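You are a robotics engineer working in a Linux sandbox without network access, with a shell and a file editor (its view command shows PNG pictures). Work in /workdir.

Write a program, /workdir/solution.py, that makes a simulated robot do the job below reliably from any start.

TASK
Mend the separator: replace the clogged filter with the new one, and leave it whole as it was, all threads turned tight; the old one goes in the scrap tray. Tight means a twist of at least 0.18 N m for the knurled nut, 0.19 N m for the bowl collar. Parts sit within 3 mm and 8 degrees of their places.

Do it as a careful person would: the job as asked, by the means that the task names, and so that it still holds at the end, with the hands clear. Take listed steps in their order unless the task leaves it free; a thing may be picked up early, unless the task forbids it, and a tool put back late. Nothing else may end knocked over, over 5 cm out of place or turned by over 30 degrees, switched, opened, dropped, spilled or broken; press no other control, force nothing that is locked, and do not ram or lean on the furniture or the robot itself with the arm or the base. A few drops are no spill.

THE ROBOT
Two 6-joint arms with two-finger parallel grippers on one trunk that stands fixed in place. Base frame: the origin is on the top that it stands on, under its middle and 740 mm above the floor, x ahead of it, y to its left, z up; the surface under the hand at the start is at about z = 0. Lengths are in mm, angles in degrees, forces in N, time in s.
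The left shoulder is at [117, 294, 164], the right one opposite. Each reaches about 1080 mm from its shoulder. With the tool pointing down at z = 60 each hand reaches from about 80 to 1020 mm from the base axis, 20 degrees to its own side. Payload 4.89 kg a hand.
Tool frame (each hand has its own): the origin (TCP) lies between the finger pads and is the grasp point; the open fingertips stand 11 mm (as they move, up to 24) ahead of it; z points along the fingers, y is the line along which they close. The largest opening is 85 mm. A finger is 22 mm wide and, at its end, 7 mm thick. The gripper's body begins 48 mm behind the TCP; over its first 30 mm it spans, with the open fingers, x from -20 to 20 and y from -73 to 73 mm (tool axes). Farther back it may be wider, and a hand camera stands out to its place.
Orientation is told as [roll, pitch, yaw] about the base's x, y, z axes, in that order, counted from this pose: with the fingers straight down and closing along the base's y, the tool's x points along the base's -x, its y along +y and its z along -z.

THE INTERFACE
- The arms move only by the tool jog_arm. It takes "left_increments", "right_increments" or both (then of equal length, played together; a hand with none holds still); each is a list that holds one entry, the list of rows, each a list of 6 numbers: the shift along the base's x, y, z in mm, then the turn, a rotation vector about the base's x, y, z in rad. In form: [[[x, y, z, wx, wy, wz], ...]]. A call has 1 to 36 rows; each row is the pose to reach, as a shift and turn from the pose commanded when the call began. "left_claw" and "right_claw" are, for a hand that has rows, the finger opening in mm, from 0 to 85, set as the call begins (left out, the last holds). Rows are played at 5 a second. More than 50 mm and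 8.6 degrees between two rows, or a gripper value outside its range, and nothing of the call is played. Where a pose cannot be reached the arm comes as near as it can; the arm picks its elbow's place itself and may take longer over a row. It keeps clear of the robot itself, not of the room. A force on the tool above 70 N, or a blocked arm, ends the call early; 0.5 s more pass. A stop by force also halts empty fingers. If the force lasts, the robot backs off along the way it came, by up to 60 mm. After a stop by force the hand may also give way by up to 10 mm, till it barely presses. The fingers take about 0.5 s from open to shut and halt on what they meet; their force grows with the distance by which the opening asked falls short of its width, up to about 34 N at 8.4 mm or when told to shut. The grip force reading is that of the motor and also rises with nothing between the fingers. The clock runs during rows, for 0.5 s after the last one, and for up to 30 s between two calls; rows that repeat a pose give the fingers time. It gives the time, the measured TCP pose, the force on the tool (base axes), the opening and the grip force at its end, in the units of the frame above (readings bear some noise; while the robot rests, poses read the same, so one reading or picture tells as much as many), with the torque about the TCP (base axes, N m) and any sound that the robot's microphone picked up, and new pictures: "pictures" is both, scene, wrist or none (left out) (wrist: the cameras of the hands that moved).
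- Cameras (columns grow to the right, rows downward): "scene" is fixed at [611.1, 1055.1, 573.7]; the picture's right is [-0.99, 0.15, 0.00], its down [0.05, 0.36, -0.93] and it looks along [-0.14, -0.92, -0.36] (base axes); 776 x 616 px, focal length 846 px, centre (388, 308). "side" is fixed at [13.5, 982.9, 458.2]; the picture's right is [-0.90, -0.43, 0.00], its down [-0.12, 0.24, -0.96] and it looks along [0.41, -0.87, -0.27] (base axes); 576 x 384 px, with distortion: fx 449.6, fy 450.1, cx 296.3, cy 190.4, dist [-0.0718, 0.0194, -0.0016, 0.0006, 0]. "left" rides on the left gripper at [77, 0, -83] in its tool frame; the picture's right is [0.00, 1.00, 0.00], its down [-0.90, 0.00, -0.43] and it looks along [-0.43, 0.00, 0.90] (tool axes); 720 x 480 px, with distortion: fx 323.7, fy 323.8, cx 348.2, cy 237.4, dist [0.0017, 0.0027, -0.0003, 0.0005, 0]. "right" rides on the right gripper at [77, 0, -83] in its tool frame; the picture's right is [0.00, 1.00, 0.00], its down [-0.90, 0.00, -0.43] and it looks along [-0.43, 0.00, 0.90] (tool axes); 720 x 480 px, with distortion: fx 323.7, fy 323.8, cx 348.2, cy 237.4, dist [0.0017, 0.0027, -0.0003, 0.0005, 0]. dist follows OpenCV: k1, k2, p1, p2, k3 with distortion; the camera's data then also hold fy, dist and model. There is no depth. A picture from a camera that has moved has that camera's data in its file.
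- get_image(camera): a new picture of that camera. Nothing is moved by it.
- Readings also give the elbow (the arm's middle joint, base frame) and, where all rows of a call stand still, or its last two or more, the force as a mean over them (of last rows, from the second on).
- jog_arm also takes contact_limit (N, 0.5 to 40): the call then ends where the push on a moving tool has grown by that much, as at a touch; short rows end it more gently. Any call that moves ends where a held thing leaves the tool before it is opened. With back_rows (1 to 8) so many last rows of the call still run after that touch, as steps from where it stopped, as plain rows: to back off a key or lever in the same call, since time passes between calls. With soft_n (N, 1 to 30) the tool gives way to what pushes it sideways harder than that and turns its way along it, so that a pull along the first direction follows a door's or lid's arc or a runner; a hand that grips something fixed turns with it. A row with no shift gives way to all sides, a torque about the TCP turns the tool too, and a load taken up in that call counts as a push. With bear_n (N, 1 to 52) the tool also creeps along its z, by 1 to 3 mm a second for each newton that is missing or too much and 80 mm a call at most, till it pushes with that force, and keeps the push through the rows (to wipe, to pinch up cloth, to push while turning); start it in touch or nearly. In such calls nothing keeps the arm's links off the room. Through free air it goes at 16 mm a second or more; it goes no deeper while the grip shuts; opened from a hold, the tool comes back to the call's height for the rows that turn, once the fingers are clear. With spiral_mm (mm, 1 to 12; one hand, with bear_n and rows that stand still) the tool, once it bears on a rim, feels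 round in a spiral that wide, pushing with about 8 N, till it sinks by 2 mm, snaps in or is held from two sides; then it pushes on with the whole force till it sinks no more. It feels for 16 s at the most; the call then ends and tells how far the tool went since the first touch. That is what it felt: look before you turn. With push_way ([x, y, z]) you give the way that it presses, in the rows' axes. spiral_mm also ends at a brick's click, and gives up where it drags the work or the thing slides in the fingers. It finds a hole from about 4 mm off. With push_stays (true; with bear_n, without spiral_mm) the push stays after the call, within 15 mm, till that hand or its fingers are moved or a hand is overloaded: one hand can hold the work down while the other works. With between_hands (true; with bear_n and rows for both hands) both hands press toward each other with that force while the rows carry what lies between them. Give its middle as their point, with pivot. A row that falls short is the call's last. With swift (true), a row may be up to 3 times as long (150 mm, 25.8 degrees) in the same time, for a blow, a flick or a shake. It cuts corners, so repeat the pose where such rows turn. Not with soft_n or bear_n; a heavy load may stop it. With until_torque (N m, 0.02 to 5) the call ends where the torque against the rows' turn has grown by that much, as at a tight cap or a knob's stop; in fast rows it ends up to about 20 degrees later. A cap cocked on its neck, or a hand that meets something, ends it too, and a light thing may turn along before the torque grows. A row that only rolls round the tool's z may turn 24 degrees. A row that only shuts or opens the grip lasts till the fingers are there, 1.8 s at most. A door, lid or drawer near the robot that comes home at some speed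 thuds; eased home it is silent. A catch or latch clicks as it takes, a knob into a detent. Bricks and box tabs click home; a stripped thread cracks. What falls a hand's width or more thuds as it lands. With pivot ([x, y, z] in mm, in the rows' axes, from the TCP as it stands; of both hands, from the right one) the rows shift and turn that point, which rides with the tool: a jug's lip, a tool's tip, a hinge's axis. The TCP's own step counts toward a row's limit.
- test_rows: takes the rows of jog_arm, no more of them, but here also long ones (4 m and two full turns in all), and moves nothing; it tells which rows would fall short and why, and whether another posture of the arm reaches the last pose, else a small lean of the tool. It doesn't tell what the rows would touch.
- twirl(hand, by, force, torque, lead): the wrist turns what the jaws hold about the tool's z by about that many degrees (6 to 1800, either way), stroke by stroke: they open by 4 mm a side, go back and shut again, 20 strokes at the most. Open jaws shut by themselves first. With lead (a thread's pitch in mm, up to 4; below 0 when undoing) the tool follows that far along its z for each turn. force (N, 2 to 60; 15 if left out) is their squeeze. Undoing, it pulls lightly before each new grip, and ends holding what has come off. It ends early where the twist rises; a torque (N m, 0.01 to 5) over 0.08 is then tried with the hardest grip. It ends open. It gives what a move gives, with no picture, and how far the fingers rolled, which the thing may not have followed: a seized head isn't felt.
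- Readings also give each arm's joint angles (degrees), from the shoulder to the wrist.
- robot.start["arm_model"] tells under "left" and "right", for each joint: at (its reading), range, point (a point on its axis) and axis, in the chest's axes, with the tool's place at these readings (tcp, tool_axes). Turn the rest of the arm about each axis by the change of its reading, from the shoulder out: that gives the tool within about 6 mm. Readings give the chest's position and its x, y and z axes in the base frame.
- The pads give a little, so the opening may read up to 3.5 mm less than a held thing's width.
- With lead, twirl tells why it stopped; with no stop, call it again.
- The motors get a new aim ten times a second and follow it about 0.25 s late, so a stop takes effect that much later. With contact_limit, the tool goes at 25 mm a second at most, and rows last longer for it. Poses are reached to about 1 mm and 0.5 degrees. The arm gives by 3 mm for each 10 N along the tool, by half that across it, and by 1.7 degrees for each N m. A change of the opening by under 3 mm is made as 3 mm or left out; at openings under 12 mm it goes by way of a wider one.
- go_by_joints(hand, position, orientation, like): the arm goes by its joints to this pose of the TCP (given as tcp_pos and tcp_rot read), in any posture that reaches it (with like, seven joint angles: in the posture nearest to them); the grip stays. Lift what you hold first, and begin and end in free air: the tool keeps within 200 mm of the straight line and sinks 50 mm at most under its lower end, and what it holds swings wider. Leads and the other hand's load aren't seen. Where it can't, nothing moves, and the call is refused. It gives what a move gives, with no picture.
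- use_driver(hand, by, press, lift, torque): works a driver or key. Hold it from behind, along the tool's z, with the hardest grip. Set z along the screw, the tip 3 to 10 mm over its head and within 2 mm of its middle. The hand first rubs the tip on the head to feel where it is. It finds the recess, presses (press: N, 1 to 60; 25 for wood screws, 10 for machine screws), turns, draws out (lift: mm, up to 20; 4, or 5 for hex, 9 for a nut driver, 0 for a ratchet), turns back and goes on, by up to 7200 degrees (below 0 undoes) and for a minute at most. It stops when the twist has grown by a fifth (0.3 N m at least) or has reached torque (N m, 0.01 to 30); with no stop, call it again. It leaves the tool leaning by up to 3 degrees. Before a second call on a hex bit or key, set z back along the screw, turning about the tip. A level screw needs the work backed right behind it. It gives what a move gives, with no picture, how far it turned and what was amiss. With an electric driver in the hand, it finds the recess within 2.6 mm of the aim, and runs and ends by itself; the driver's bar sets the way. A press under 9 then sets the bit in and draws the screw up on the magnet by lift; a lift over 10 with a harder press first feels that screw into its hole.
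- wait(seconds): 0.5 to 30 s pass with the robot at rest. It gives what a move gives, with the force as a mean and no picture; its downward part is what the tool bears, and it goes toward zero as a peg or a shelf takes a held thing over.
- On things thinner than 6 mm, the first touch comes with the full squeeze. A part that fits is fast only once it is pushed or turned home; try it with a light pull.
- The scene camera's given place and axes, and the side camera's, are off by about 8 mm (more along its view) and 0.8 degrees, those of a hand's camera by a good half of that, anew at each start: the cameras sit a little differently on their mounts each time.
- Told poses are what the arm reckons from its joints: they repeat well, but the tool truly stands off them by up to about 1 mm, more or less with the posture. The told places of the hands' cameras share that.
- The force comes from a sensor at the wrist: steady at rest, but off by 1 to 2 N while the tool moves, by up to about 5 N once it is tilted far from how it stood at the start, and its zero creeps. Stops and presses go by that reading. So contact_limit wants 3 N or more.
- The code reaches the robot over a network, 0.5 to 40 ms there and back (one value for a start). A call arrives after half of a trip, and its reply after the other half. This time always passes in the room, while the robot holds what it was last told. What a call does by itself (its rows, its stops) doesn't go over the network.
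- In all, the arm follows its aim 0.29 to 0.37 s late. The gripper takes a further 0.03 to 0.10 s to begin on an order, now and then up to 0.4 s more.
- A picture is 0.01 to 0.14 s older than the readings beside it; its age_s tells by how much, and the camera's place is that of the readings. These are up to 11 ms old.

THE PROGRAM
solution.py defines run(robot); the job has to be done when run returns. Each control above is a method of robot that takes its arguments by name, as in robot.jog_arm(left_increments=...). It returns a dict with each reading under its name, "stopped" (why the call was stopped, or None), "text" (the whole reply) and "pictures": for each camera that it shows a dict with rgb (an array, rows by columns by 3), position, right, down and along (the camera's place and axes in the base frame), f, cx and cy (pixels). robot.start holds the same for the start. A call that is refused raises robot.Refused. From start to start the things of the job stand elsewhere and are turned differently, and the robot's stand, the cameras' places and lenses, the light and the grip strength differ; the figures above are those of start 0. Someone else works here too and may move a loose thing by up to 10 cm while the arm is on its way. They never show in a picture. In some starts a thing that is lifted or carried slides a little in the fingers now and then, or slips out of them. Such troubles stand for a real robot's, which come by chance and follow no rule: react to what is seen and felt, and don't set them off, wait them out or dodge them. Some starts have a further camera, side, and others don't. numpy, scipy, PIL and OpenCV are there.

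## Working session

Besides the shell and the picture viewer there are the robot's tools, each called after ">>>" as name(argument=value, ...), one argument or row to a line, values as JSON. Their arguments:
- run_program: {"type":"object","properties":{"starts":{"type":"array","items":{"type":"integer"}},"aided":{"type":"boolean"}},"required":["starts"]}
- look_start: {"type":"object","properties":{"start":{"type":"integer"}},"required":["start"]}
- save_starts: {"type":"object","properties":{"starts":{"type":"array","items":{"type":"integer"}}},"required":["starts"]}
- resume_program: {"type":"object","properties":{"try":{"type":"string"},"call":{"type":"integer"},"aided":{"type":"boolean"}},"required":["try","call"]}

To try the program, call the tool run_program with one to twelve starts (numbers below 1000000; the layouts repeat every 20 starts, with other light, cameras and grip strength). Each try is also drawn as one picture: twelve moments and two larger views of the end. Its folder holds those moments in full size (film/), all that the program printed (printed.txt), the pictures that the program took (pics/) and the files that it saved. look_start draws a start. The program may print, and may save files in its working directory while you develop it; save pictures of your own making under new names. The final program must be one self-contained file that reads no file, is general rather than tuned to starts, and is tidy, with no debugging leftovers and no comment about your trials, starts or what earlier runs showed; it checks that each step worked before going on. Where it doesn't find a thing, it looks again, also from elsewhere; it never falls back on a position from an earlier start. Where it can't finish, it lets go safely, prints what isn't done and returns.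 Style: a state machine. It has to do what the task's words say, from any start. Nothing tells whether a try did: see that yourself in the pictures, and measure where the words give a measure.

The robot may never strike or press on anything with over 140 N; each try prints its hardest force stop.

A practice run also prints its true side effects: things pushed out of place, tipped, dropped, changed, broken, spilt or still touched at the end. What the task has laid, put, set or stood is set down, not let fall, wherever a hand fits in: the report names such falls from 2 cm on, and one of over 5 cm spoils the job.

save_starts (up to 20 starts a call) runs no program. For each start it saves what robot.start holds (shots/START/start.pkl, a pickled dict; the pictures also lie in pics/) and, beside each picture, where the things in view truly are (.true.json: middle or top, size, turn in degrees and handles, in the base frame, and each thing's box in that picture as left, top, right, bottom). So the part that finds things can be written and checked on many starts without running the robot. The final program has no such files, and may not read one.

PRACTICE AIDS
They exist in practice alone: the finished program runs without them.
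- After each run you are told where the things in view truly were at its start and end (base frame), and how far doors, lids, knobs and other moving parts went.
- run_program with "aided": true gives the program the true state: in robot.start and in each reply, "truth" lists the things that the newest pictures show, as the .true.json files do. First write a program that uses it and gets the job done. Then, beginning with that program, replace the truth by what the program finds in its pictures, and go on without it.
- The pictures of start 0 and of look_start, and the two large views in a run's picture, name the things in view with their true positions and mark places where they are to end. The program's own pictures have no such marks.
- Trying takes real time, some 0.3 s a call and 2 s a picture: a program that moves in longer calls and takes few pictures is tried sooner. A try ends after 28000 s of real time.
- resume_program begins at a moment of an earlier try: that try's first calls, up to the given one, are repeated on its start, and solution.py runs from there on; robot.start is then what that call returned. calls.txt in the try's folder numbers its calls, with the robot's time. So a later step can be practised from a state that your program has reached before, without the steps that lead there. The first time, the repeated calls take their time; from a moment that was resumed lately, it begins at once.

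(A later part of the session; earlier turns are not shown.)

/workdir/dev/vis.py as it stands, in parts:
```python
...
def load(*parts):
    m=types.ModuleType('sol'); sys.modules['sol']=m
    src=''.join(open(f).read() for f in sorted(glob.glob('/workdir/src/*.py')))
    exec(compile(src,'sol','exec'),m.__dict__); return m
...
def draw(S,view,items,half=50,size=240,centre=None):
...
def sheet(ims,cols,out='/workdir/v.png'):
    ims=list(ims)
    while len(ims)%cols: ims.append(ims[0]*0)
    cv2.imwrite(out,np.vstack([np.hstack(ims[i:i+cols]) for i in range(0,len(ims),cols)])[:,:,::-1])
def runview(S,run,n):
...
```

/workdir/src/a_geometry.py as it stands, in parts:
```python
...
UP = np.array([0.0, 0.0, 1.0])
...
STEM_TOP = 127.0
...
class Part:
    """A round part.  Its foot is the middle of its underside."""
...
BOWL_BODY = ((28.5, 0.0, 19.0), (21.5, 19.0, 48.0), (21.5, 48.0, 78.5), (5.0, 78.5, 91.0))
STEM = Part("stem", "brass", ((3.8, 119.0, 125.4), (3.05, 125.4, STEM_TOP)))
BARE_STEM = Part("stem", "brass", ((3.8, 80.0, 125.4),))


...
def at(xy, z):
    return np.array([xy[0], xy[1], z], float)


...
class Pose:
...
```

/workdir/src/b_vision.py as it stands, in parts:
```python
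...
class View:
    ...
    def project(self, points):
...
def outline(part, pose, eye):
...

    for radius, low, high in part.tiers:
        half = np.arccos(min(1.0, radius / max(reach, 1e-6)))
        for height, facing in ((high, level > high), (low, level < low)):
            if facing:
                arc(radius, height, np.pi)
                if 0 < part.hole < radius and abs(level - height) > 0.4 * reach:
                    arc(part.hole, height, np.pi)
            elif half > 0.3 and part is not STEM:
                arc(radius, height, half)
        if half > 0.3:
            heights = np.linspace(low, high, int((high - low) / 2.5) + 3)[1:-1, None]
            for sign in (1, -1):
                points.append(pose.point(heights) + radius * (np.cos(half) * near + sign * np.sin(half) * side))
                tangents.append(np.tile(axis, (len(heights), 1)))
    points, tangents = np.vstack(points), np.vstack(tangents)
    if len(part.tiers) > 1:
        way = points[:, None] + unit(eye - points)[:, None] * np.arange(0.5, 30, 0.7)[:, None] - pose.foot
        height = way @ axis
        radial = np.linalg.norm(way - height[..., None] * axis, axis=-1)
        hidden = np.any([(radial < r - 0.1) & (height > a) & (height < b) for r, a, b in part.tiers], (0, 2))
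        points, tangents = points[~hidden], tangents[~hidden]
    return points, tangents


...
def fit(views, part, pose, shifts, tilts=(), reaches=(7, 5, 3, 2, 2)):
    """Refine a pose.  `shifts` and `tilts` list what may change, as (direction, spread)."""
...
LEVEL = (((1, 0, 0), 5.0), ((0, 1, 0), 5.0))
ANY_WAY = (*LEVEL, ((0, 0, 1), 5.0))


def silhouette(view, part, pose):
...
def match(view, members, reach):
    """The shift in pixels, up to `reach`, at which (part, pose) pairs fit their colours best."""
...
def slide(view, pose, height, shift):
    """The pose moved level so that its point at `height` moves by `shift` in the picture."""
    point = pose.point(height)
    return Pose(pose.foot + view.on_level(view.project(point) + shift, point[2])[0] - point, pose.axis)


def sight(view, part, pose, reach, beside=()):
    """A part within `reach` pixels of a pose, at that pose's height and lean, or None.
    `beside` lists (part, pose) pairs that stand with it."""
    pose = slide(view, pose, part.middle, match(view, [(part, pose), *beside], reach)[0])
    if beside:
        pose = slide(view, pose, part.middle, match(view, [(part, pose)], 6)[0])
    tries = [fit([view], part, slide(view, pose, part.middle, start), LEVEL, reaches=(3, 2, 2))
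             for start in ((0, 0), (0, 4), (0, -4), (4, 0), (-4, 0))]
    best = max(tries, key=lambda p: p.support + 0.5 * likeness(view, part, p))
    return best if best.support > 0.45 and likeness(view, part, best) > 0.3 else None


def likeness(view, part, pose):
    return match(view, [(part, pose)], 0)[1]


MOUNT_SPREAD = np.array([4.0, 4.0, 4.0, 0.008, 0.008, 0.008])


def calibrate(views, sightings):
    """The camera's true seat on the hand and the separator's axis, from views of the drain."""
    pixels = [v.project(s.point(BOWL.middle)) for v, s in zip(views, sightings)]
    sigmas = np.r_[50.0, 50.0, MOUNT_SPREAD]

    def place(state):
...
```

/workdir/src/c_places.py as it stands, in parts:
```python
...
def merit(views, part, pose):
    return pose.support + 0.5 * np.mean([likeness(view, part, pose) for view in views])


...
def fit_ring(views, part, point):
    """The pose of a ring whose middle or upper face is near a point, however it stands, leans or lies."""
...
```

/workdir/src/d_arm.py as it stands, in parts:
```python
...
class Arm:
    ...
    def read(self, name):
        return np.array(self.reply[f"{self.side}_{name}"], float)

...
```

```bash
cd /workdir && awk '/== fit_filter/{f=1} f' runs/017_start0/log.txt | cut -c1-220 | head -60; echo; awk '/== fit_baffle/{f=1} f' runs/017_start3/log.txt | cut -c1-220 | head -30
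```

```text
325/52 == fit_filter 590.1
331/54    examine (new filter [292.  112.   22.5]) -> None 
339/57    examine (new filter [164.   40.   22.5]) -> P([166.6  43.    8. ] t0.0 ax[0. 0.] s0.97) 
344/58    close_in (new filter P([166.8  43.1   8. ] t0.0 ax[0. 0.] s0.98) G([166.8  43.1  39.    0.   -0.    0. ] c0)) -> True w25.9 P([-0.   0.  31.3] t179.9 ax[-0.1 -0. ] s0.00)
346/58    DROP new filter [  8.3 -18.5]
347/58 == find_dropped 630.1
352/59    T new filter ([332.0, 78.0, 36.0], 180) yaw 29.0 tcp [290.4, 146.0, 192.2]
354/60    on_stem (new filter) -> None 
354/60 == fit_filter 644.3
362/63    examine (new filter [334.   76.   22.5]) -> P([333.2  78.1  22. ] t0.0 ax[0. 0.] s0.99) 
367/64    close_in (new filter P([333.3  78.   22. ] t0.0 ax[0. 0.] s1.00) G([333.3  78.   53.    0.   -0.    0. ] c0)) -> True w25.9 P([-1.  -0.  30.6] t179.7 ax[0.3 0. ] s0.00)
370/65    T new filter ([308.0, 146.0, 156.0], 180) yaw 29.0 tcp [308.7, 146.1, 172.1]
372/66    T new filter ([282.0, 163.0, 156.0], 180) yaw 119.0 tcp [282.9, 163.4, 172.7]
374/67    T new filter ([280.0, 40.0, 384.0], 180) yaw 29.0 tcp [280.3, 39.9, 400.4]
376/68    T new filter ([306.0, 144.0, 156.0], 180) yaw 29.0 tcp [305.8, 144.5, 172.4]
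378/69    T new filter ([285.0, 126.0, 156.0], 179) yaw -61.0 tcp [285.6, 127.2, 172.5]
380/70    T new filter ([307.0, 144.0, 156.0], 179) yaw 29.0 tcp [307.2, 144.5, 172.4]
380/70    TROUBLE the separator is not to be seen
380/70 == back_off 695.2
383/71    T new filter ([429.0, 200.0, 153.0], 180) yaw 29.0 tcp [429.2, 199.8, 170.1]
385/72    T new filter ([382.0, 200.0, 48.0], 180) yaw 29.0 tcp [383.0, 199.9, 64.7]
385/72    check_grip (view) -> P([-0.7 -0.  30.6] t179.5 ax[0.5 0. ] s0.86) [-1.  -0.  30.6]
387/72    ! 706.0 touch [383.1, 200.7, 38.4] [-0.7, 0.3, 0.5] 25.9
390/73    T new filter ([383.0, 201.0, 22.0], 180) yaw 29.0 tcp [383.3, 199.7, 80.3]
390/73    lower ([384. 200.   8.] 0.00) -> True 
392/73 == fit_filter 713.5
398/75    examine (new filter [383.9 200.8  22.5]) -> P([383.5 200.7   8. ] t0.0 ax[0. 0.] s0.93) 
403/76    close_in (new filter P([383.4 201.1   8. ] t0.0 ax[0. 0.] s0.95) G([383.4 201.1  39.    0.   -0.    0. ] c0)) -> True w25.9 P([ 0.1 -0.  30.7] t179.9 ax[-0.1  0. ] s0.00)
406/77    T new filter ([303.0, 146.0, 156.0], 180) yaw 30.0 tcp [303.5, 146.0, 173.0]
406/77    centre_on_hub () -> view [285.5 145.4]
406/77    check_grip (view) -> P([-0.8  0.1 31.9] t178.3 ax[-1.7  0. ] s0.87) [ 0.1 -0.  30.7]
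410/77    ! 741.5 touch [285.5, 145.3, 157.8] [-0.3, 0.5, 1.6] 25.9
411/77    ! 742.7 touch [285.5, 145.2, 157.8] [-0.6, 0.4, 1.5] 25.9
411/77    sink (71.00 78.50) -> False 127.1
414/78    centre_on_hub () -> view [285.4 145.3]
414/78    check_grip (view) -> P([-0.8  0.  31.5] t178.4 ax[-1.6 -0. ] s0.86) [ 0.1 -0.  30.7]
418/78    ! 751.5 touch [285.1, 145.5, 157.7] [-0.2, 1.4, 1.5] 25.9
419/78    ! 752.7 touch [285.2, 145.5, 157.7] [-0.4, 1.4, 1.5] 25.9
419/78    sink (71.00 78.50) -> False 127.0
422/79    centre_on_hub () -> view [285.4 145.4]
422/79    check_grip (view) -> P([-0.8 -0.1 31.6] t178.3 ax[-1.7 -0. ] s0.85) [ 0.1 -0.  30.7]
426/79    ! 761.4 touch [287.4, 145.2, 157.7] [-0.4, 0.5, 2.0] 25.9
427/79    ! 762.6 touch [287.4, 145.2, 157.7] [-0.5, 0.6, 2.2] 25.9
427/79    sink (71.00 78.50) -> False 127.0
430/80    centre_on_hub () -> view [285.  146.1]
430/80    check_grip (view) -> P([-0.1  0.1 31.3] t178.5 ax[-1.5  0. ] s0.86) [ 0.1 -0.  30.7]
434/80    ! 771.4 touch [283.9, 146.3, 157.7] [-0.5, 1.0, 1.8] 25.9
435/80    ! 772.6 touch [283.9, 146.3, 157.7] [-0.5, 0.8, 1.8] 25.9
435/80    sink (71.00 78.50) -> False 127.0
438/81    centre_on_hub () -> view [285.5 145.6]
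438/81    check_grip (view) -> P([-0.4 -0.1 31.1] t178.4 ax[-1.6  0. ] s0.86) [ 0.1 -0.  30.7]
442/81    ! 781.3 touch [288.2, 145.4, 157.9] [-0.6, 0.5, 1.3] 25.9
443/81    ! 782.5 touch [288.2, 145.4, 157.9] [-0.4, 0.4, 1.4] 25.9
443/81    sink (71.00 78.50) -> False 127.2
446/82    centre_on_hub () -> view [285.4 146.1]
446/82    check_grip (view) -> P([-0.6  0.  31.2] t178.5 ax[-1.5  0. ] s0.84) [ 0.1 -0.  30.7]
450/82    ! 791.3 touch [282.5, 145.4, 157.5] [-0.3, 0.8, 1.2] 25.9
451/82    ! 792.5 touch [282.5, 145.4, 157.5] [-0.2, 1.0, 1.4] 25.9
451/82    sink (71.00 78.50) -> False 126.8
452/82    TROUBLE the new filter does not go on

282/52 == fit_baffle 547.6
288/54    examine (baffle disc [288.  144.2  13. ]) -> P([289.6 144.9  10.3] t10.0 ax[-7.3 -6.8] s0.78) 
293/55    close_in (baffle disc P([288.6 144.1  10.3] t10.0 ax[-7.3 -6.8] s0.67) G([285.4 141.2  34.9   0.  -10.   43.3] c0)) -> True w30.8 P([ 0.1  0.  25. ] t179.7 ax[ 0.3 -0. ] s0.00)
296/56    T baffle disc ([408.0, 145.0, 144.0], 10) yaw -151.0 tcp [408.9, 145.3, 167.0]
298/57    T baffle disc ([390.0, 163.0, 144.0], 10) yaw -62.0 tcp [391.0, 163.0, 167.0]
300/58    T baffle disc ([412.0, 143.0, 144.0], 10) yaw -151.0 tcp [412.9, 142.5, 167.0]
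302/59    T baffle disc ([387.0, 133.0, 144.0], 10) yaw 118.0 tcp [387.5, 132.5, 167.0]
304/60    T baffle disc ([405.0, 151.0, 145.0], 10) yaw -152.0 tcp [405.2, 150.6, 167.6]
304/60    TROUBLE the separator is not to be seen
304/60 == back_off 590.3
307/61    T baffle disc ([333.0, 144.0, 140.0], 10) yaw -152.0 tcp [333.3, 144.2, 163.4]
309/62    T baffle disc ([287.0, 144.0, 36.0], 10) yaw -151.0 tcp [288.0, 143.8, 59.1]
309/62    check_grip (view) -> P([ 0.6  0.3 26.9] t172.2 ax[-7.8 -0. ] s0.86) [ 0.6  0.  26.9]
311/62    ! 600.1 touch [285.2, 144.3, 35.6] [0.6, -0.8, 0.7] 30.8
314/63    T baffle disc ([288.0, 144.0, 13.0], 0) yaw -152.0 tcp [281.0, 144.0, 64.5]
314/63    lower ([288. 144.   8.] 0.00) -> True 
316/63 == fit_baffle 607.1
322/65    examine (baffle disc [288.3 144.3  13. ]) -> P([289.8 145.1  10.1] t12.8 ax[-10.6  -7. ] s0.76) 
327/66    close_in (baffle disc P([288.7 144.6  10.1] t12.8 ax[-10.6  -7. ] s0.60) G([284.  141.5  34.5   0.  -12.8  33.5] c0)) -> True w30.8 P([ 0.6 -0.  25.4] t179.9 ax[-0.1  0. ] s0.00)
330/67    T baffle disc ([408.0, 145.0, 145.0], 13) yaw 174.0 tcp [408.2, 145.3, 168.3]
330/67    centre_on_hub () -> view [390.  144.6]
330/67    check_grip (view) -> P([ 0.7  0.  28.2] t169.0 ax[-10.9  -0. ] s0.91) [ 0.7  0.  28.2]
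334/67    ! 639.4 touch [385.4, 144.9, 131.3] [0.7, -0.6, 1.5] 30.8
334/67    sink (99.00 106.50) -> True 103.5
338/68    T baffle disc ([389.0, 145.0, 109.0], 0) yaw 174.0 tcp [390.2, 144.7, 164.0]
340/69    on_stem (baffle disc) -> P([389.6 145.2 104.7] t0.0 ax[0. 0.] s0.84) 
340/69 == fit_nut 651.2
343/70    examine (knurled nut [543.   34.   10.3]) -> None 
348/72    examine (knurled nut [542.   34.   14.5]) -> None 
353/74    examine (knurled nut [544.   36.   14.5]) -> None 
```

```bash
cd /workdir/dev && cat > t8.py <<'E'
from vis import *
S=load()
ims=[]
for run,idxs,hub in (('017_start7',(130,131,132,133,141),(290,45)),('017_start0',(65,66,68,69,77),(290,145))):
    for n in idxs:
        v=runview(S,run,n)
        stem=S.Pose(S.at(hub,0.),S.UP)
        f=S.sight(v,S.STEM,stem,14,[(S.BARE_STEM,stem)])
        print(run,n,f and (f.foot.round(1),round(f.support,2)))
        ims.append(draw(S,v,[(S.STEM,f or stem)],half=45,size=300,centre=v.project(S.at(hub,112))))
sheet(ims,5)
E
python3 t8.py
```

```text
017_start7 130 (array([284.8,  44.7,   0. ]), 0.67)
017_start7 131 (array([288.8,  45.4,   0. ]), 0.65)
017_start7 132 (array([285. ,  44.6,   0. ]), 0.69)
017_start7 133 (array([289.8,  50.3,   0. ]), 0.62)
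017_start7 141 (array([284.6,  44.8,   0. ]), 0.65)
017_start0 65 (array([285. , 146.2,   0. ]), 0.6)
017_start0 66 None
017_start0 68 (array([285.2, 145. ,   0. ]), 0.64)
017_start0 69 (array([289.3, 143.9,   0. ]), 0.52)
017_start0 77 (array([285.4, 145.7,   0. ]), 0.68)
```

View /workdir/v.png

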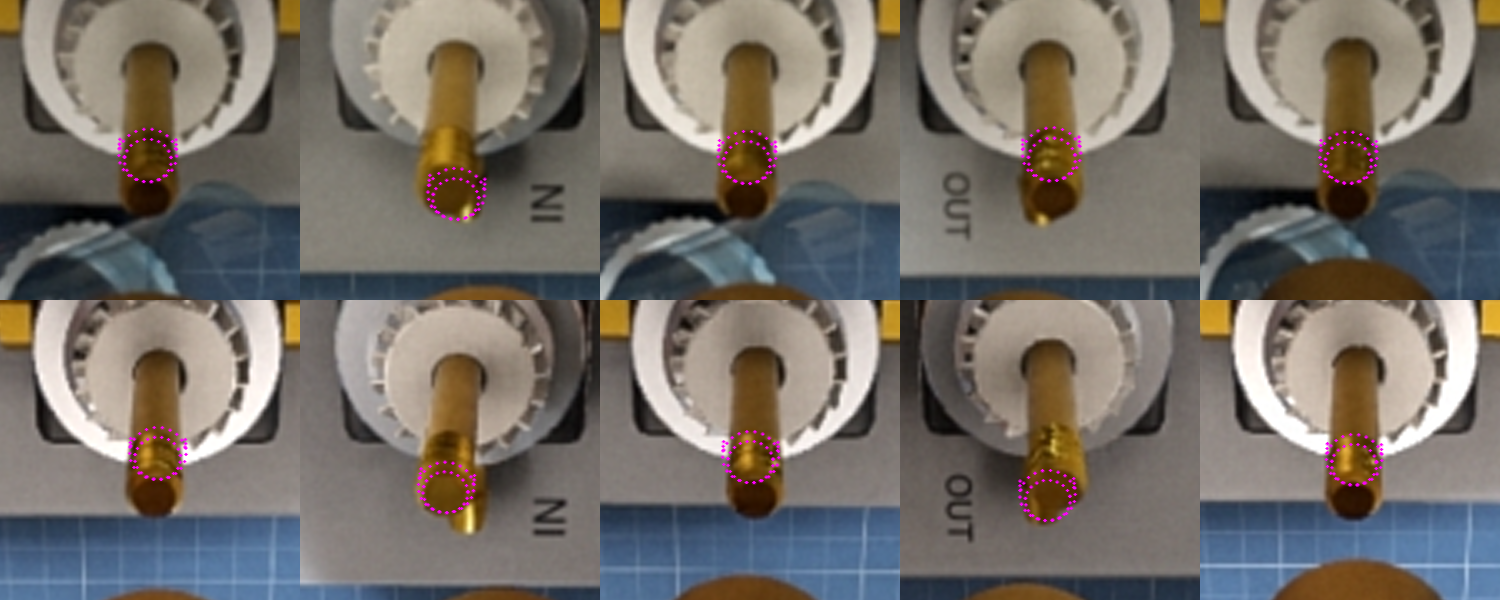

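```bash
cd /workdir/dev && cat t6.py | head -60; ls; ls ../data; grep -h "centre_on_hub" ../runs/017_start10/log.txt | head -30
```

```text
# colour likeness + sight on all logged samples
from vis import *
import collections
S=load(); P={p.name:p for p in (S.OLD,S.NEW,S.BAFFLE,S.NUT,S.BOWL)}
np.set_printoptions(precision=2,suppress=True,linewidth=170)
sm=pickle.load(open('/workdir/data/samples.pkl','rb'))
st=collections.defaultdict(list)
for r,n,name,kind,f in sm:
    if kind=='hand': continue
    v=runview(S,r,n); p=P[name]; pose=S.Pose(f,S.UP)
    got=S.sight(v,p,pose,12)
    lv=f[2]+(p.middle+p.height)/2
    pt=S.patches(v,p,lv,np.linalg.norm(S.PLAN-f[:2],axis=-1)<45)
    st[name,kind].append([S.likeness(v,p,got or pose),got.support if got else 0,S.apart(got.foot,f) if got else 9,S.apart(pt[0],f) if pt else 99])
for k,a in sorted(st.items()):
    a=np.array(a); print(k,len(a),'like',np.percentile(a[:,0],[0,50]),'sup',np.percentile(a[:,1],[0,50]),'off',np.percentile(a[:,2],[50,100]),'patch',np.percentile(a[:,3],[50,100]))
col.py
debug.py
dr.py
drops.py
kin.py
lib0.py
mkdata.py
mont.py
pv.py
t1.py
t2.py
t3.py
t4.py
t5.py
t6.py
t7.py
t8.py
t_cal.py
t_dims.py
t_dims2.py
t_dims3.py
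t_sur.py
vis.py
cal0.pkl
cal10.pkl
cal11.pkl
cal14.pkl
cal3.pkl
cal7.pkl
samples.pkl
24/8    centre_on_hub () -> view [389.9  94.9]
72/9    centre_on_hub () -> view [389.7  94.8]
89/13    centre_on_hub () -> view [389.4  94.9]
169/23    centre_on_hub () -> view [389.9  94.3]
209/33    centre_on_hub () -> view [390.1  94.6]
261/46    centre_on_hub () -> view [389.6  94.6]
285/52    centre_on_hub () -> view [389.7  94.7]
318/61    centre_on_hub () -> view [389.5  94.6]
330/64    centre_on_hub () -> view [389.6  94.4]
407/70    centre_on_hub () -> view [389.5  94.7]
420/73    centre_on_hub () -> view [389.8  94.8]
```

```bash
cd /workdir/dev && ls ../runs | sed 's/_start.*//' | sort | uniq -c | tail -8; grep -h -E "==|centre_on_hub|calibrate" ../runs/016_start6/log.txt | cut -c1-150 | head -40; cat mkdata.py | head -50; cat ../layouts.txt | head -30
```

```text
      1 010
      1 011
      1 012
      1 013
      6 014
      1 015
     12 016
     12 017
0/0 == prepare 0.0
22/7    calibrate () -> True [390.1  -4.7] mount [-0.88923, 0.39269, -13.9038, 0.00196, -0.00247, 0.00284] gains [0.986, 0.992, 1.014]
22/7 == undo_collar 35.2
24/8    centre_on_hub () -> view [389.5  -4.8]
98/9    centre_on_hub () -> view [389.7  -4.5]
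142/9 == remove_bowl 241.3
144/10    centre_on_hub () -> view [389.3  -4.9]
157/12 == remove_nut 270.0
159/13    centre_on_hub () -> view [389.3  -5.3]
214/17    centre_on_hub () -> view [389.   -5.2]
264/19 == remove_baffle 473.0
266/20    centre_on_hub () -> view [389.   -5.2]
279/22 == scrap_filter 499.2
281/23    centre_on_hub () -> view [388.8  -5.2]
296/26 == fit_filter 527.3
312/31    centre_on_hub () -> view [388.8  -5.1]
320/32    centre_on_hub () -> view [389.1  -5.1]
320/32 == fit_baffle 567.2
336/37    centre_on_hub () -> view [383.4  -5.3]
344/38    centre_on_hub () -> view [386.3 -11.6]
352/39    centre_on_hub () -> view [388.7  -5.4]
360/40    centre_on_hub () -> view [389.   -5.3]
360/40 == fit_nut 623.9
376/45    centre_on_hub () -> view [388.8  -5.1]
384/46    centre_on_hub () -> view [393.5  -4.2]
435/47    centre_on_hub () -> view [391.6  -4.2]
435/47 == fit_bowl 790.1
451/52    centre_on_hub () -> view [392.1  -4.1]
459/52 == tighten_collar 833.3
461/53    centre_on_hub () -> view [391.4  -3.6]
553/53 == inspect 1003.5
# gather (view, part, pose) samples from logs: close looks, in-hand looks and looks at the stem
from vis import *
import re,sys
S=load(); P={p.name:p for p in (S.OLD,S.NEW,S.BAFFLE,S.NUT,S.BOWL)}
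out=[]
num=lambda s:np.array([float(x) for x in s.split()])
for run in sorted(glob.glob('/workdir/runs/016_*')):
    r=run.split('/')[-1]; held=None; stack=['clogged filter','baffle disc','knurled nut','bowl']; state=None;nom=None
    for l in open(run+'/log.txt'):
        n=int(l.split()[0].split('/')[1])
        if '==' in l: state=l.split()[2]
        m=re.search(r'close_on \((.*?) P\(\[(.*?)\] t(\S+) .*True w\S+ P\(\[(.*?)\]',l)
        if m:
            held=m[1]; nom=num(m[4]); f=num(m[2])
            if f[2]<30 and float(m[3])==0: out.append((r,n,held,'close',f)); out.append((r,n-1,held,'far',f)); out.append((r,n-2,held,'far2',f))
            elif f[2]>60 and held!='knurled nut': out.append((r,n,held,'stem',f))
        m=re.search(r'check_grip.* P\(\[(.*?)\]',l)
        if m and np.linalg.norm(num(m[1])-nom)<3.6: out.append((r,n,held,'hand',nom))
pickle.dump(out,open('/workdir/data/samples.pkl','wb')); print(len(out))
import collections
st=collections.defaultdict(list)
for r,n,name,kind,f in out:
    if name=='bowl': continue
    v=runview(S,r,n); p=P[name]
    pose=S.Pose(v.tcp+v.tool_axes@f,-v.tool_axes[:,2]) if kind=='hand' else S.Pose(f,S.UP)
    a=np.linspace(0,6.28,24)[:,None]; ring=np.c_[np.cos(a),np.sin(a),0*a]
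    px=v.project(pose.point(p.height)+9*ring); h=v.sample(v.hsv,px[None])[0]
    st[name,'top'].append(np.median(h,0))
    near=S.unit((v.eye-pose.foot)*[1,1,0]); px=v.project(pose.point(np.linspace(.3,.7,5)[:,None]*p.height)+p.radius*near); st[name,'side'].append(np.median(v.sample(v.hsv,px[None])[0],0))
np.set_printoptions(precision=2,suppress=True,linewidth=170)
for k,a in st.items():
    print(k,len(a),*[c+str(np.percentile(np.array(a)[:,i],[0,5,50,95,100])) for i,c in enumerate('HSV')])
for s in range(1,13):
    v=runview(S,f'016_start{s}',1); print(s,np.median(v.hsv[v.colour('blue')>.9],0),np.percentile(v.hsv[v.colour('blue')>.5][:,1],2).round(2),np.percentile(v.hsv[:250][(np.abs(v.hsv[:250,:,0]-30)<12)][:,1],[50,95]),end=' | ')
--- 0 L [600.9, 516.7, 327.8] [-0.1, 0.0, 0.0] R [388.8, 19.1, 356.0] [0.1, 0.1, -0.1] ['scene', 'right', 'left', 'side'] [-0.0, -0.2, 164.0]
    baffle disc [290.0, 145.0, 108.0] [31.0, 31.0, 9.0] -86.0 [104.0, 113.0]
    bowl collar [290.0, 145.0, 62.0] [57.0, 57.0, 19.0] -90.0 [52.0, 71.0]
    clogged filter [290.0, 145.0, 90.0] [26.0, 26.0, 28.0] -90.0 [76.0, 104.0]
    knurled nut [290.0, 145.0, 119.0] [27.0, 27.0, 12.0] -90.0 [113.0, 125.0]
    new filter [166.0, 42.0, 22.0] [26.0, 26.0, 28.0] 57.0 [8.0, 36.0]
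    scrap tray [251.0, -43.0, 19.0] [100.0, 90.0, 22.0] 168.0 [8.0, 30.0]
    separator bowl [290.0, 145.0, 108.0] [47.0, 47.0, 91.0] -90.0 [62.0, 153.0]
    separator head [290.0, 145.0, 68.0] [150.0, 110.0, 119.0] -90.0 [8.0, 127.0]
    separator leaflet [551.0, 160.0, 133.0] [420.0, 193.0, 265.0] -89.0 [0.0, 265.0]
    trap scrap [251.0, -43.0, 12.0] [94.0, 84.0] 168.0 None
    vane ring [290.0, 145.0, 72.0] [27.0, 27.0, 8.0] -90.0 [68.0, 76.0]
    work board [290.0, 145.0, 4.0] [580.0, 280.0, 8.0] -90.0 [0.0, 8.0]
--- 1 L [581.0, 336.0, 280.5] [0.0, 0.0, 0.0] R [554.8, -86.2, 291.4] [0.0, 0.0, 0.0] ['scene', 'right', 'left', 'side'] [-0.1, -0.0, 164.1]
    baffle disc [340.0, 95.0, 108.0] [31.0, 31.0, 9.0] -86.0 [104.0, 113.0]
    bowl collar [340.0, 95.0, 62.0] [57.0, 57.0, 19.0] -90.0 [52.0, 71.0]
    clogged filter [340.0, 95.0, 90.0] [26.0, 26.0, 28.0] -90.0 [76.0, 104.0]
    knurled nut [340.0, 95.0, 119.0] [27.0, 27.0, 12.0] -90.0 [113.0, 125.0]
    new filter [240.0, -83.0, 22.0] [26.0, 26.0, 28.0] 150.0 [8.0, 36.0]
    scrap tray [400.0, -125.0, 19.0] [100.0, 90.0, 22.0] -90.0 [8.0, 30.0]
    separator bowl [340.0, 95.0, 108.0] [47.0, 47.0, 91.0] -90.0 [62.0, 153.0]
    separator head [340.0, 95.0, 68.0] [150.0, 110.0, 119.0] -90.0 [8.0, 127.0]
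    separator leaflet [603.0, 78.0, 133.0] [420.0, 193.0, 265.0] -91.0 [0.0, 265.0]
    trap scrap [400.0, -125.0, 12.0] [94.0, 84.0] -90.0 None
    vane ring [340.0, 95.0, 72.0] [27.0, 27.0, 8.0] -90.0 [68.0, 76.0]
    work board [340.0, 95.0, 4.0] [580.0, 280.0, 8.0] -90.0 [0.0, 8.0]
--- 2 L [581.4, 340.2, 296.5] [0.0, 0.0, 0.0] R [456.1, -131.7, 386.6] [0.0, -0.1, 0.0] ['scene', 'right', 'left', 'side'] [0.0, 0.0, 163.9]
    baffle disc [340.0, 95.0, 108.0] [31.0, 31.0, 9.0] -86.0 [104.0, 113.0]
    bowl collar [340.0, 95.0, 62.0] [57.0, 57.0, 19.0] -90.0 [52.0, 71.0]
    clogged filter [340.0, 95.0, 90.0] [26.0, 26.0, 28.0] -90.0 [76.0, 104.0]
```

```bash
cd /workdir/dev && cat > hubdata.py <<'E'
from vis import *
import re
lay={}
for l in open('/workdir/layouts.txt'):
    if l.startswith('---'): k=int(l.split()[1])
    m=re.search(r'separator head (\[.*?\])',l)
    if m: lay[k]=eval(m[1])[:2]
STACK={'undo_collar':'obnB','remove_bowl':'obnB','undo_nut':'obn','remove_nut':'obN','remove_baffle':'ob','scrap_filter':'o','fit_filter':'','fit_baffle':'f','fit_nut':'fb','tighten_nut':'fbN','fit_bowl':'fbn','tighten_collar':'fbnC'}
out=[]
for run in sorted(glob.glob('/workdir/runs/01[67]_*')):
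    r=run.split('/')[-1]; hub=lay[int(r.split('start')[1])%20]; old=r.startswith('016'); seen=0; skip=False
    for l in open(run+'/log.txt'):
        n=int(l.split()[0].split('/')[1])
        if '==' in l and l.split()[2] in STACK: state=l.split()[2]; seen=0
        if 'SKIP' in l and 'filter' in l and state=='fit_filter': break
        if 'centre_on_hub' in l:
            st=STACK[state]
            if old:
                if state=='remove_nut': st='obn'
                if state.startswith('fit') and seen: continue
            seen+=1
            out.append((r,n,st,hub))
pickle.dump(out,open('/workdir/data/hubs.pkl','wb'))
import collections; print(collections.Counter(o[2] for o in out))
E
python3 hubdata.py
cat > t9.py <<'E'
from vis import *
S=load()
D=[d for d in pickle.load(open('/workdir/data/hubs.pkl','rb')) if d[2] in('','f','o')][::3]
V=[(runview(S,r,n),hub) for r,n,st,hub in D]
print(len(V))
for z in (60,62,64,66,68,70):
    row=[]
    for rad in np.arange(22.5,26.1,.5):
        P=S.Part('h','brass',((rad,z-.1,z),))
        f=[S.fit([v],P,S.Pose(S.at(h,0),S.UP),S.LEVEL,reaches=(2,2)) for v,h in V]
        row.append('%.2f/%+.1f'%(np.median([p.support for p in f]),np.median([p.foot[0]-h[0] for p,(v,h) in zip(f,V)])))
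    print(z,*row)
P=S.Part('h','brass',((24,67.9,68),))
sheet([draw(S,v,[(P,S.Pose(S.at(h,0),S.UP))],half=55,size=300,centre=v.project(S.at(h,85))) for v,h in V[:10]],5)
E
python3 t9.py
```

```text
Traceback (most recent call last):
  File "/workdir/dev/hubdata.py", line 11, in <module>
    r=run.split('/')[-1]; hub=lay[int(r.split('start')[1])%20]; old=r.startswith('016'); seen=0; skip=False
                              ~~~^^^^^^^^^^^^^^^^^^^^^^^^^^^^^
KeyError: 5
Traceback (most recent call last):
  File "/workdir/dev/t9.py", line 3, in <module>
    D=[d for d in pickle.load(open('/workdir/data/hubs.pkl','rb')) if d[2] in('','f','o')][::3]
                              ~~~~^^^^^^^^^^^^^^^^^^^^^^^^^^^^^^^
FileNotFoundError: [Errno 2] No such file or directory: '/workdir/data/hubs.pkl'
```

View /workdir/v.png

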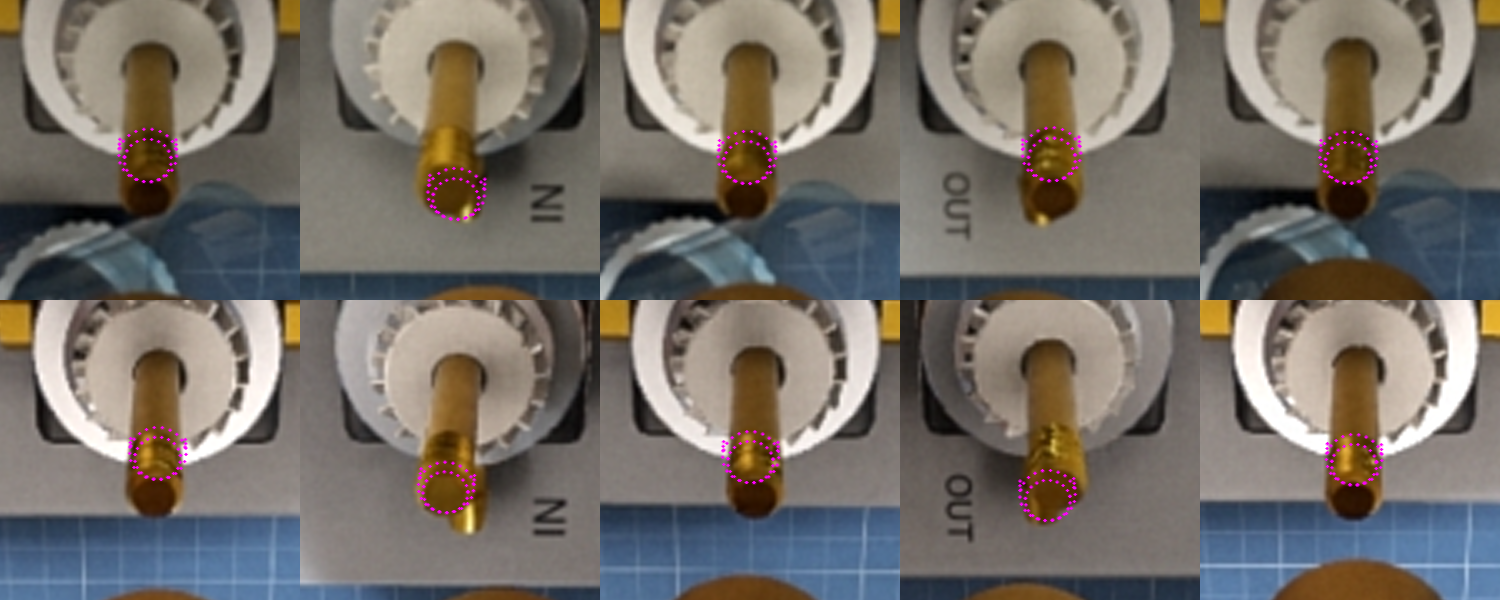

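```bash
cd /workdir/dev && python3 - <<'E'
s=open('hubdata.py').read()
s=s.replace("hub=lay[int(r.split('start')[1])%20];","hub=[float(x) for x in re.search(r'calibrate.*?\\[(.*?)\\]',open(run+'/log.txt').read())[1].split()]; hub=[round((hub[0]-40)/50)*50+40,round((hub[1]+5)/50)*50-5];")
open('hubdata.py','w').write(s)
E
python3 hubdata.py; python3 t9.py
```

```text
Counter({'obnB': 61, 'obn': 36, '': 28, 'ob': 22, 'o': 21, 'f': 14, 'fb': 11, 'fbn': 10, 'fbnC': 10, 'fbN': 3})
21
60 0.45/-0.7 0.51/-0.2 0.77/+0.1 0.79/+0.2 0.67/-0.4 0.62/-0.6 0.52/-0.6 0.50/-0.2
62 0.43/-0.4 0.62/-0.7 0.77/-0.6 0.70/-0.3 0.64/-0.3 0.62/-1.0 0.48/-0.6 0.44/-0.4
64 0.38/-0.5 0.76/-1.1 0.79/-1.2 0.66/-0.6 0.58/-0.1 0.52/-0.1 0.49/-0.5 0.43/-0.5
66 0.45/-1.3 0.76/-1.7 0.73/-1.6 0.61/-0.9 0.56/-0.3 0.54/+0.1 0.43/-0.2 0.43/-0.4
68 0.50/-2.0 0.71/-1.8 0.59/-1.5 0.60/-0.7 0.57/-0.4 0.52/-0.2 0.44/+0.1 0.42/-0.3
70 0.37/-2.0 0.48/-2.0 0.47/-1.4 0.60/-0.9 0.53/-0.6 0.50/-0.2 0.45/-0.1 0.40/+0.1
```

View /workdir/v.png

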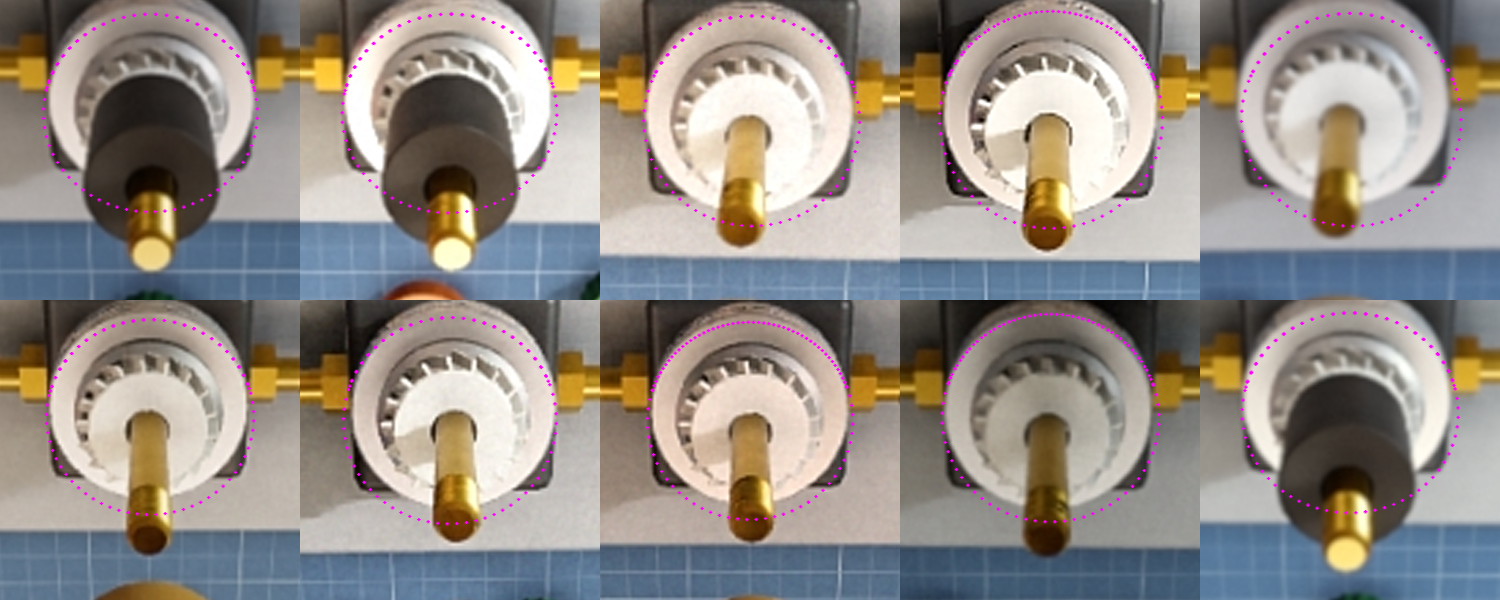

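```bash
cd /workdir && python3 - <<'E'
import re
a=open('src/a_geometry.py').read()
a=a.replace('''STEM = Part("stem", "brass", ((3.8, 119.0, 125.4), (3.05, 125.4, STEM_TOP)))
BARE_STEM = Part("stem", "brass", ((3.8, 80.0, 125.4),))
''','''STEM = Part("stem", "brass", ((3.8, 76.0, 125.4), (3.05, 125.4, STEM_TOP)))
HEAD_TIERS = ((23.6, 51.0, 61.5), (13.4, 75.0, 76.0))
''')
open('src/a_geometry.py','w').write(a)
b=open('src/b_vision.py').read()
b=b.replace("elif half > 0.3 and part is not STEM:","elif half > 0.3:")
b=b.replace("np.arange(0.5, 30, 0.7)[:, None]","np.geomspace(0.5, 80, 40)[:, None]")
old=b[b.index("def sight(view"):b.index("def likeness")]
new='''def sight(view, part, pose, reach, beside=()):
    """A part within `reach` pixels of a pose, at that pose's height and lean, or None.
    `beside` lists (part, pose) pairs that stand with it."""
    pose = slide(view, pose, part.middle, match(view, [(part, pose), *beside], reach)[0])
    if beside:
        pose = slide(view, pose, part.middle, match(view, [(part, pose)], 6)[0])
    tries = [fit([view], part, slide(view, pose, part.middle, start), LEVEL, reaches=(3, 2, 2)) for start in NEARBY]
    best = max(tries, key=lambda p: p.support + 0.5 * likeness(view, part, p))
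    return best if best.support > 0.45 and likeness(view, part, best) > 0.3 else None


def sight_head(view, stack, hub, reach):
    """The open head, with the parts that are on its stem, within `reach` pixels of a place, or None."""
    pose = Pose(at(hub, 0.0), UP)
    marks = [(part, Pose(at(hub, z), UP)) for part, z in stack.items()] or [(STEM, pose)]
    shift, alike = match(view, marks, reach)
    tiers = [(r, z + low, z + high) for part, z in stack.items() for r, low, high in part.tiers]
    head = Part("head", STEM.colour, (*HEAD_TIERS, *STEM.tiers, *tiers))
    tries = [fit([view], head, slide(view, pose, STEM.middle, shift + 2 * start), LEVEL) for start in NEARBY]
    best = max(tries, key=lambda p: p.support)
    return best if best.support > 0.45 and alike > 0.25 else None


'''
b=b.replace(old,new)
b=b.replace("ANY_WAY = (*LEVEL, ((0, 0, 1), 5.0))\n","ANY_WAY = (*LEVEL, ((0, 0, 1), 5.0))\nNEARBY = np.array([(0, 0), (0, 4), (0, -4), (4, 0), (-4, 0)])     # pixels: where else a fit is begun\n")
open('src/b_vision.py','w').write(b)
E
cd dev && cat > t10.py <<'E'
from vis import *
import collections,time
from multiprocessing import Pool
S=load()
np.set_printoptions(precision=2,suppress=True,linewidth=170)
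D=pickle.load(open('/workdir/data/hubs.pkl','rb'))
Z={'o':(S.OLD,76),'f':(S.NEW,76),'b':(S.BAFFLE,104),'n':(S.NUT,113),'N':(S.NUT,120.4)}
def one(d):
    r,n,st,hub=d; v=runview(S,r,n); rng=np.random.default_rng(n); h=np.array(hub)+rng.uniform(-5,5,2); t=time.time()
    if st[-1:] in('B','C'):
        f=S.sight(v,S.BOWL,S.Pose(S.at(h,62.5),S.UP),14,[(S.NUT,S.Pose(S.at(h,113),S.UP))]); al=0
    else:
        stack=dict(Z[c] for c in st); f=S.sight_head(v,stack,h,14)
        al=S.match(v,[(p,S.Pose(S.at(h,z),S.UP)) for p,z in stack.items()] or [(S.STEM,S.Pose(S.at(h,0),S.UP))],14)[1]
    cal=[float(x) for x in __import__('re').search(r'calibrate.*?\[(.*?)\]',open(f'/workdir/runs/{r}/log.txt').read())[1].split()]
    return [*(f.foot[:2]-cal),f.support,al,time.time()-t] if f else [9,9,0,al,0]
if __name__=='__main__':
    R=Pool(6).map(one,D); st=collections.defaultdict(list)
    for d,r in zip(D,R):
        st[d[2]].append(r)
        if np.hypot(*r[:2])>1.5: print(d,np.array(r))
    for k,a in st.items():
        a=np.array(a); print(k.ljust(5),len(a),'dx',np.percentile(a[:,0],[10,50,90]),'dy',np.percentile(a[:,1],[10,50,90]),'sup',np.percentile(a[:,2],[0,10,50]),'alike',np.percentile(a[:,3],[0,50]),'t',a[:,4].mean().round(2))
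E
nproc; OMP_NUM_THREADS=1 python3 t10.py
```

```text
2
('016_start1', 37, 'f', [340, 95]) [-1.46  0.34  0.79  0.81  0.2 ]
('016_start1', 52, 'fbn', [340, 95]) [2.38 0.6  0.79 0.34 0.18]
('016_start1', 53, 'fbnC', [340, 95]) [2.61 0.77 0.94 0.   0.07]
('016_start11', 50, 'fbn', [390, -5]) [4.55 0.57 0.83 0.35 0.32]
('016_start11', 51, 'fbnC', [390, -5]) [4.64 0.83 0.94 0.   0.07]
('016_start2', 15, 'obn', [340, 95]) [-3.03 -1.88  0.81  0.38  0.51]
('016_start2', 19, 'obn', [340, 95]) [-2.88 -1.85  0.78  0.39  0.45]
('016_start2', 22, 'ob', [340, 95]) [-2.72 -1.76  0.77  0.46  0.48]
('016_start2', 25, 'o', [340, 95]) [-2.92 -1.73  0.76  0.62  0.38]
('016_start2', 33, '', [340, 95]) [-2.85 -1.82  0.81  0.85  0.29]
('016_start2', 39, 'f', [340, 95]) [-2.98 -1.97  0.78  0.75  0.19]
('016_start2', 45, 'fb', [340, 95]) [-2.94 -1.96  0.76  0.5   0.25]
('016_start2', 52, 'fbn', [340, 95]) [ 1.11 -2.58  0.8   0.34  0.28]
('016_start2', 53, 'fbnC', [340, 95]) [ 1.26 -2.07  0.87  0.    0.1 ]
('016_start4', 51, 'fbn', [340, 95]) [ 4.69 -0.75  0.83  0.36  0.26]
('016_start4', 52, 'fbnC', [340, 95]) [ 5.12 -1.08  0.97  0.    0.1 ]
('016_start5', 55, 'fbn', [390, 45]) [2.63 0.32 0.82 0.35 0.28]
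('016_start5', 56, 'fbnC', [390, 45]) [2.88 0.26 0.94 0.   0.09]
('016_start6', 37, 'f', [390, -5]) [-1.48 -0.58  0.82  0.79  0.2 ]
('016_start6', 45, 'fb', [390, -5]) [-1.53 -0.3   0.82  0.5   0.25]
('016_start6', 52, 'fbn', [390, -5]) [1.4  0.76 0.85 0.35 0.27]
('016_start7', 54, 'fbn', [290, 45]) [ 4.47 -0.76  0.81  0.34  0.28]
('016_start7', 55, 'fbnC', [290, 45]) [ 4.   -0.63  0.9   0.    0.13]
('016_start9', 55, 'fbn', [340, 45]) [ 3.19 -0.61  0.79  0.35  0.17]
('016_start9', 56, 'fbnC', [340, 45]) [ 3.72 -0.12  0.85  0.    0.06]
obnB  61 dx [-0.74 -0.3   0.04] dy [-0.21  0.05  0.35] sup [0.86 0.9  0.94] alike [0. 0.] t 0.1
obn   36 dx [-1.2  -0.85 -0.6 ] dy [-0.51 -0.03  0.15] sup [0.71 0.78 0.81] alike [0.35 0.39] t 0.33
ob    22 dx [-1.15 -0.67 -0.08] dy [-0.54 -0.22  0.11] sup [0.7  0.72 0.78] alike [0.36 0.46] t 0.25
o     21 dx [-1.   -0.51 -0.09] dy [-0.6  -0.12  0.18] sup [0.67 0.72 0.76] alike [0.5  0.68] t 0.21
      28 dx [-1.35 -0.63 -0.29] dy [-0.28 -0.01  0.25] sup [0.76 0.79 0.82] alike [0.75 0.81] t 0.18
f     14 dx [-1.48 -0.79 -0.29] dy [-0.7  -0.23  0.25] sup [0.76 0.78 0.79] alike [0.49 0.73] t 0.21
fb    11 dx [-1.53 -0.86 -0.65] dy [-0.97 -0.22  0.13] sup [0.76 0.76 0.81] alike [0.5  0.57] t 0.26
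fbn   10 dx [-0.17  2.5   4.57] dy [-0.95 -0.29  0.62] sup [0.78 0.79 0.81] alike [0.33 0.35] t 0.26
fbnC  10 dx [-0.43  2.74  4.68] dy [-1.2  -0.12  0.86] sup [0.85 0.87 0.94] alike [0. 0.] t 0.09
fbN   3 dx [-1.1  -0.73 -0.18] dy [-0.46 -0.43 -0.03] sup [0.77 0.78 0.81] alike [0.43 0.43] t 0.33
```

```bash
cd /workdir && sed -i 's/HEAD_TIERS = .*/HEAD_TIERS = ((23.7, 51.0, 60.0), (13.4, 75.0, 76.0))/' src/a_geometry.py && cd dev && OMP_NUM_THREADS=1 python3 t10.py | tail -10
cat > t11.py <<'E'
from vis import *
S=load()
np.set_printoptions(precision=2,suppress=True,linewidth=170)
ims=[]
for idx in ((53,54),(64,65)):
    V=[runview(S,'017_start3',n) for n in idx]
    p=S.fit_ring(V,S.BAFFLE,np.array([288,144.2,13.]))
    l=S.fit(V,S.BAFFLE,S.Pose(np.array([288,144.2,8.]),S.UP),S.LEVEL)
    print(p,S.merit(V,S.BAFFLE,p),l,S.merit(V,S.BAFFLE,l))
    for v in V: ims+= [draw(S,v,[(S.BAFFLE,p)],half=40,size=300),draw(S,v,[(S.BAFFLE,l)],half=40,size=300)]
sheet(ims,4)
E
python3 t11.py
```

```text
obnB  61 dx [-0.74 -0.3   0.04] dy [-0.21  0.05  0.35] sup [0.86 0.9  0.94] alike [0. 0.] t 0.1
obn   36 dx [-1.18 -0.83 -0.55] dy [-0.52 -0.01  0.16] sup [0.7  0.75 0.78] alike [0.35 0.39] t 0.32
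ob    22 dx [-1.14 -0.63 -0.01] dy [-0.54 -0.26  0.11] sup [0.7  0.71 0.76] alike [0.36 0.46] t 0.27
o     21 dx [-1.22 -0.47  0.11] dy [-0.59 -0.12  0.21] sup [0.68 0.72 0.77] alike [0.5  0.68] t 0.23
      28 dx [-1.29 -0.56 -0.11] dy [-0.27  0.    0.25] sup [0.74 0.77 0.81] alike [0.75 0.81] t 0.14
f     14 dx [-1.51 -0.72 -0.29] dy [-0.71 -0.22  0.22] sup [0.75 0.75 0.78] alike [0.49 0.73] t 0.21
fb    11 dx [-1.53 -0.87 -0.65] dy [-0.99 -0.22  0.14] sup [0.74 0.75 0.79] alike [0.5  0.57] t 0.26
fbn   10 dx [-0.13  2.56  4.61] dy [-0.95 -0.26  0.65] sup [0.78 0.79 0.83] alike [0.33 0.35] t 0.3
fbnC  10 dx [-0.43  2.74  4.68] dy [-1.2  -0.12  0.86] sup [0.85 0.87 0.94] alike [0. 0.] t 0.09
fbN   3 dx [-1.1  -0.75 -0.18] dy [-0.45 -0.41 -0.01] sup [0.73 0.75 0.79] alike [0.43 0.43] t 0.35
Pose(foot=array([289.63, 144.87,  10.2 ]), axis=array([-0.13, -0.12,  0.98]), support=0.8041236996650696) 1.2467458844184875 Pose(foot=array([289.15, 144.08,   8.  ]), axis=array([0., 0., 1.]), support=0.6734693646430969) 1.1021503955125809
Pose(foot=array([289.81, 145.06,  10.08]), axis=array([-0.18, -0.12,  0.98]), support=0.7653061151504517) 1.2073819935321808 Pose(foot=array([288.93, 144.29,   8.  ]), axis=array([0., 0., 1.]), support=0.6632652878761292) 1.0878373682498932
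```

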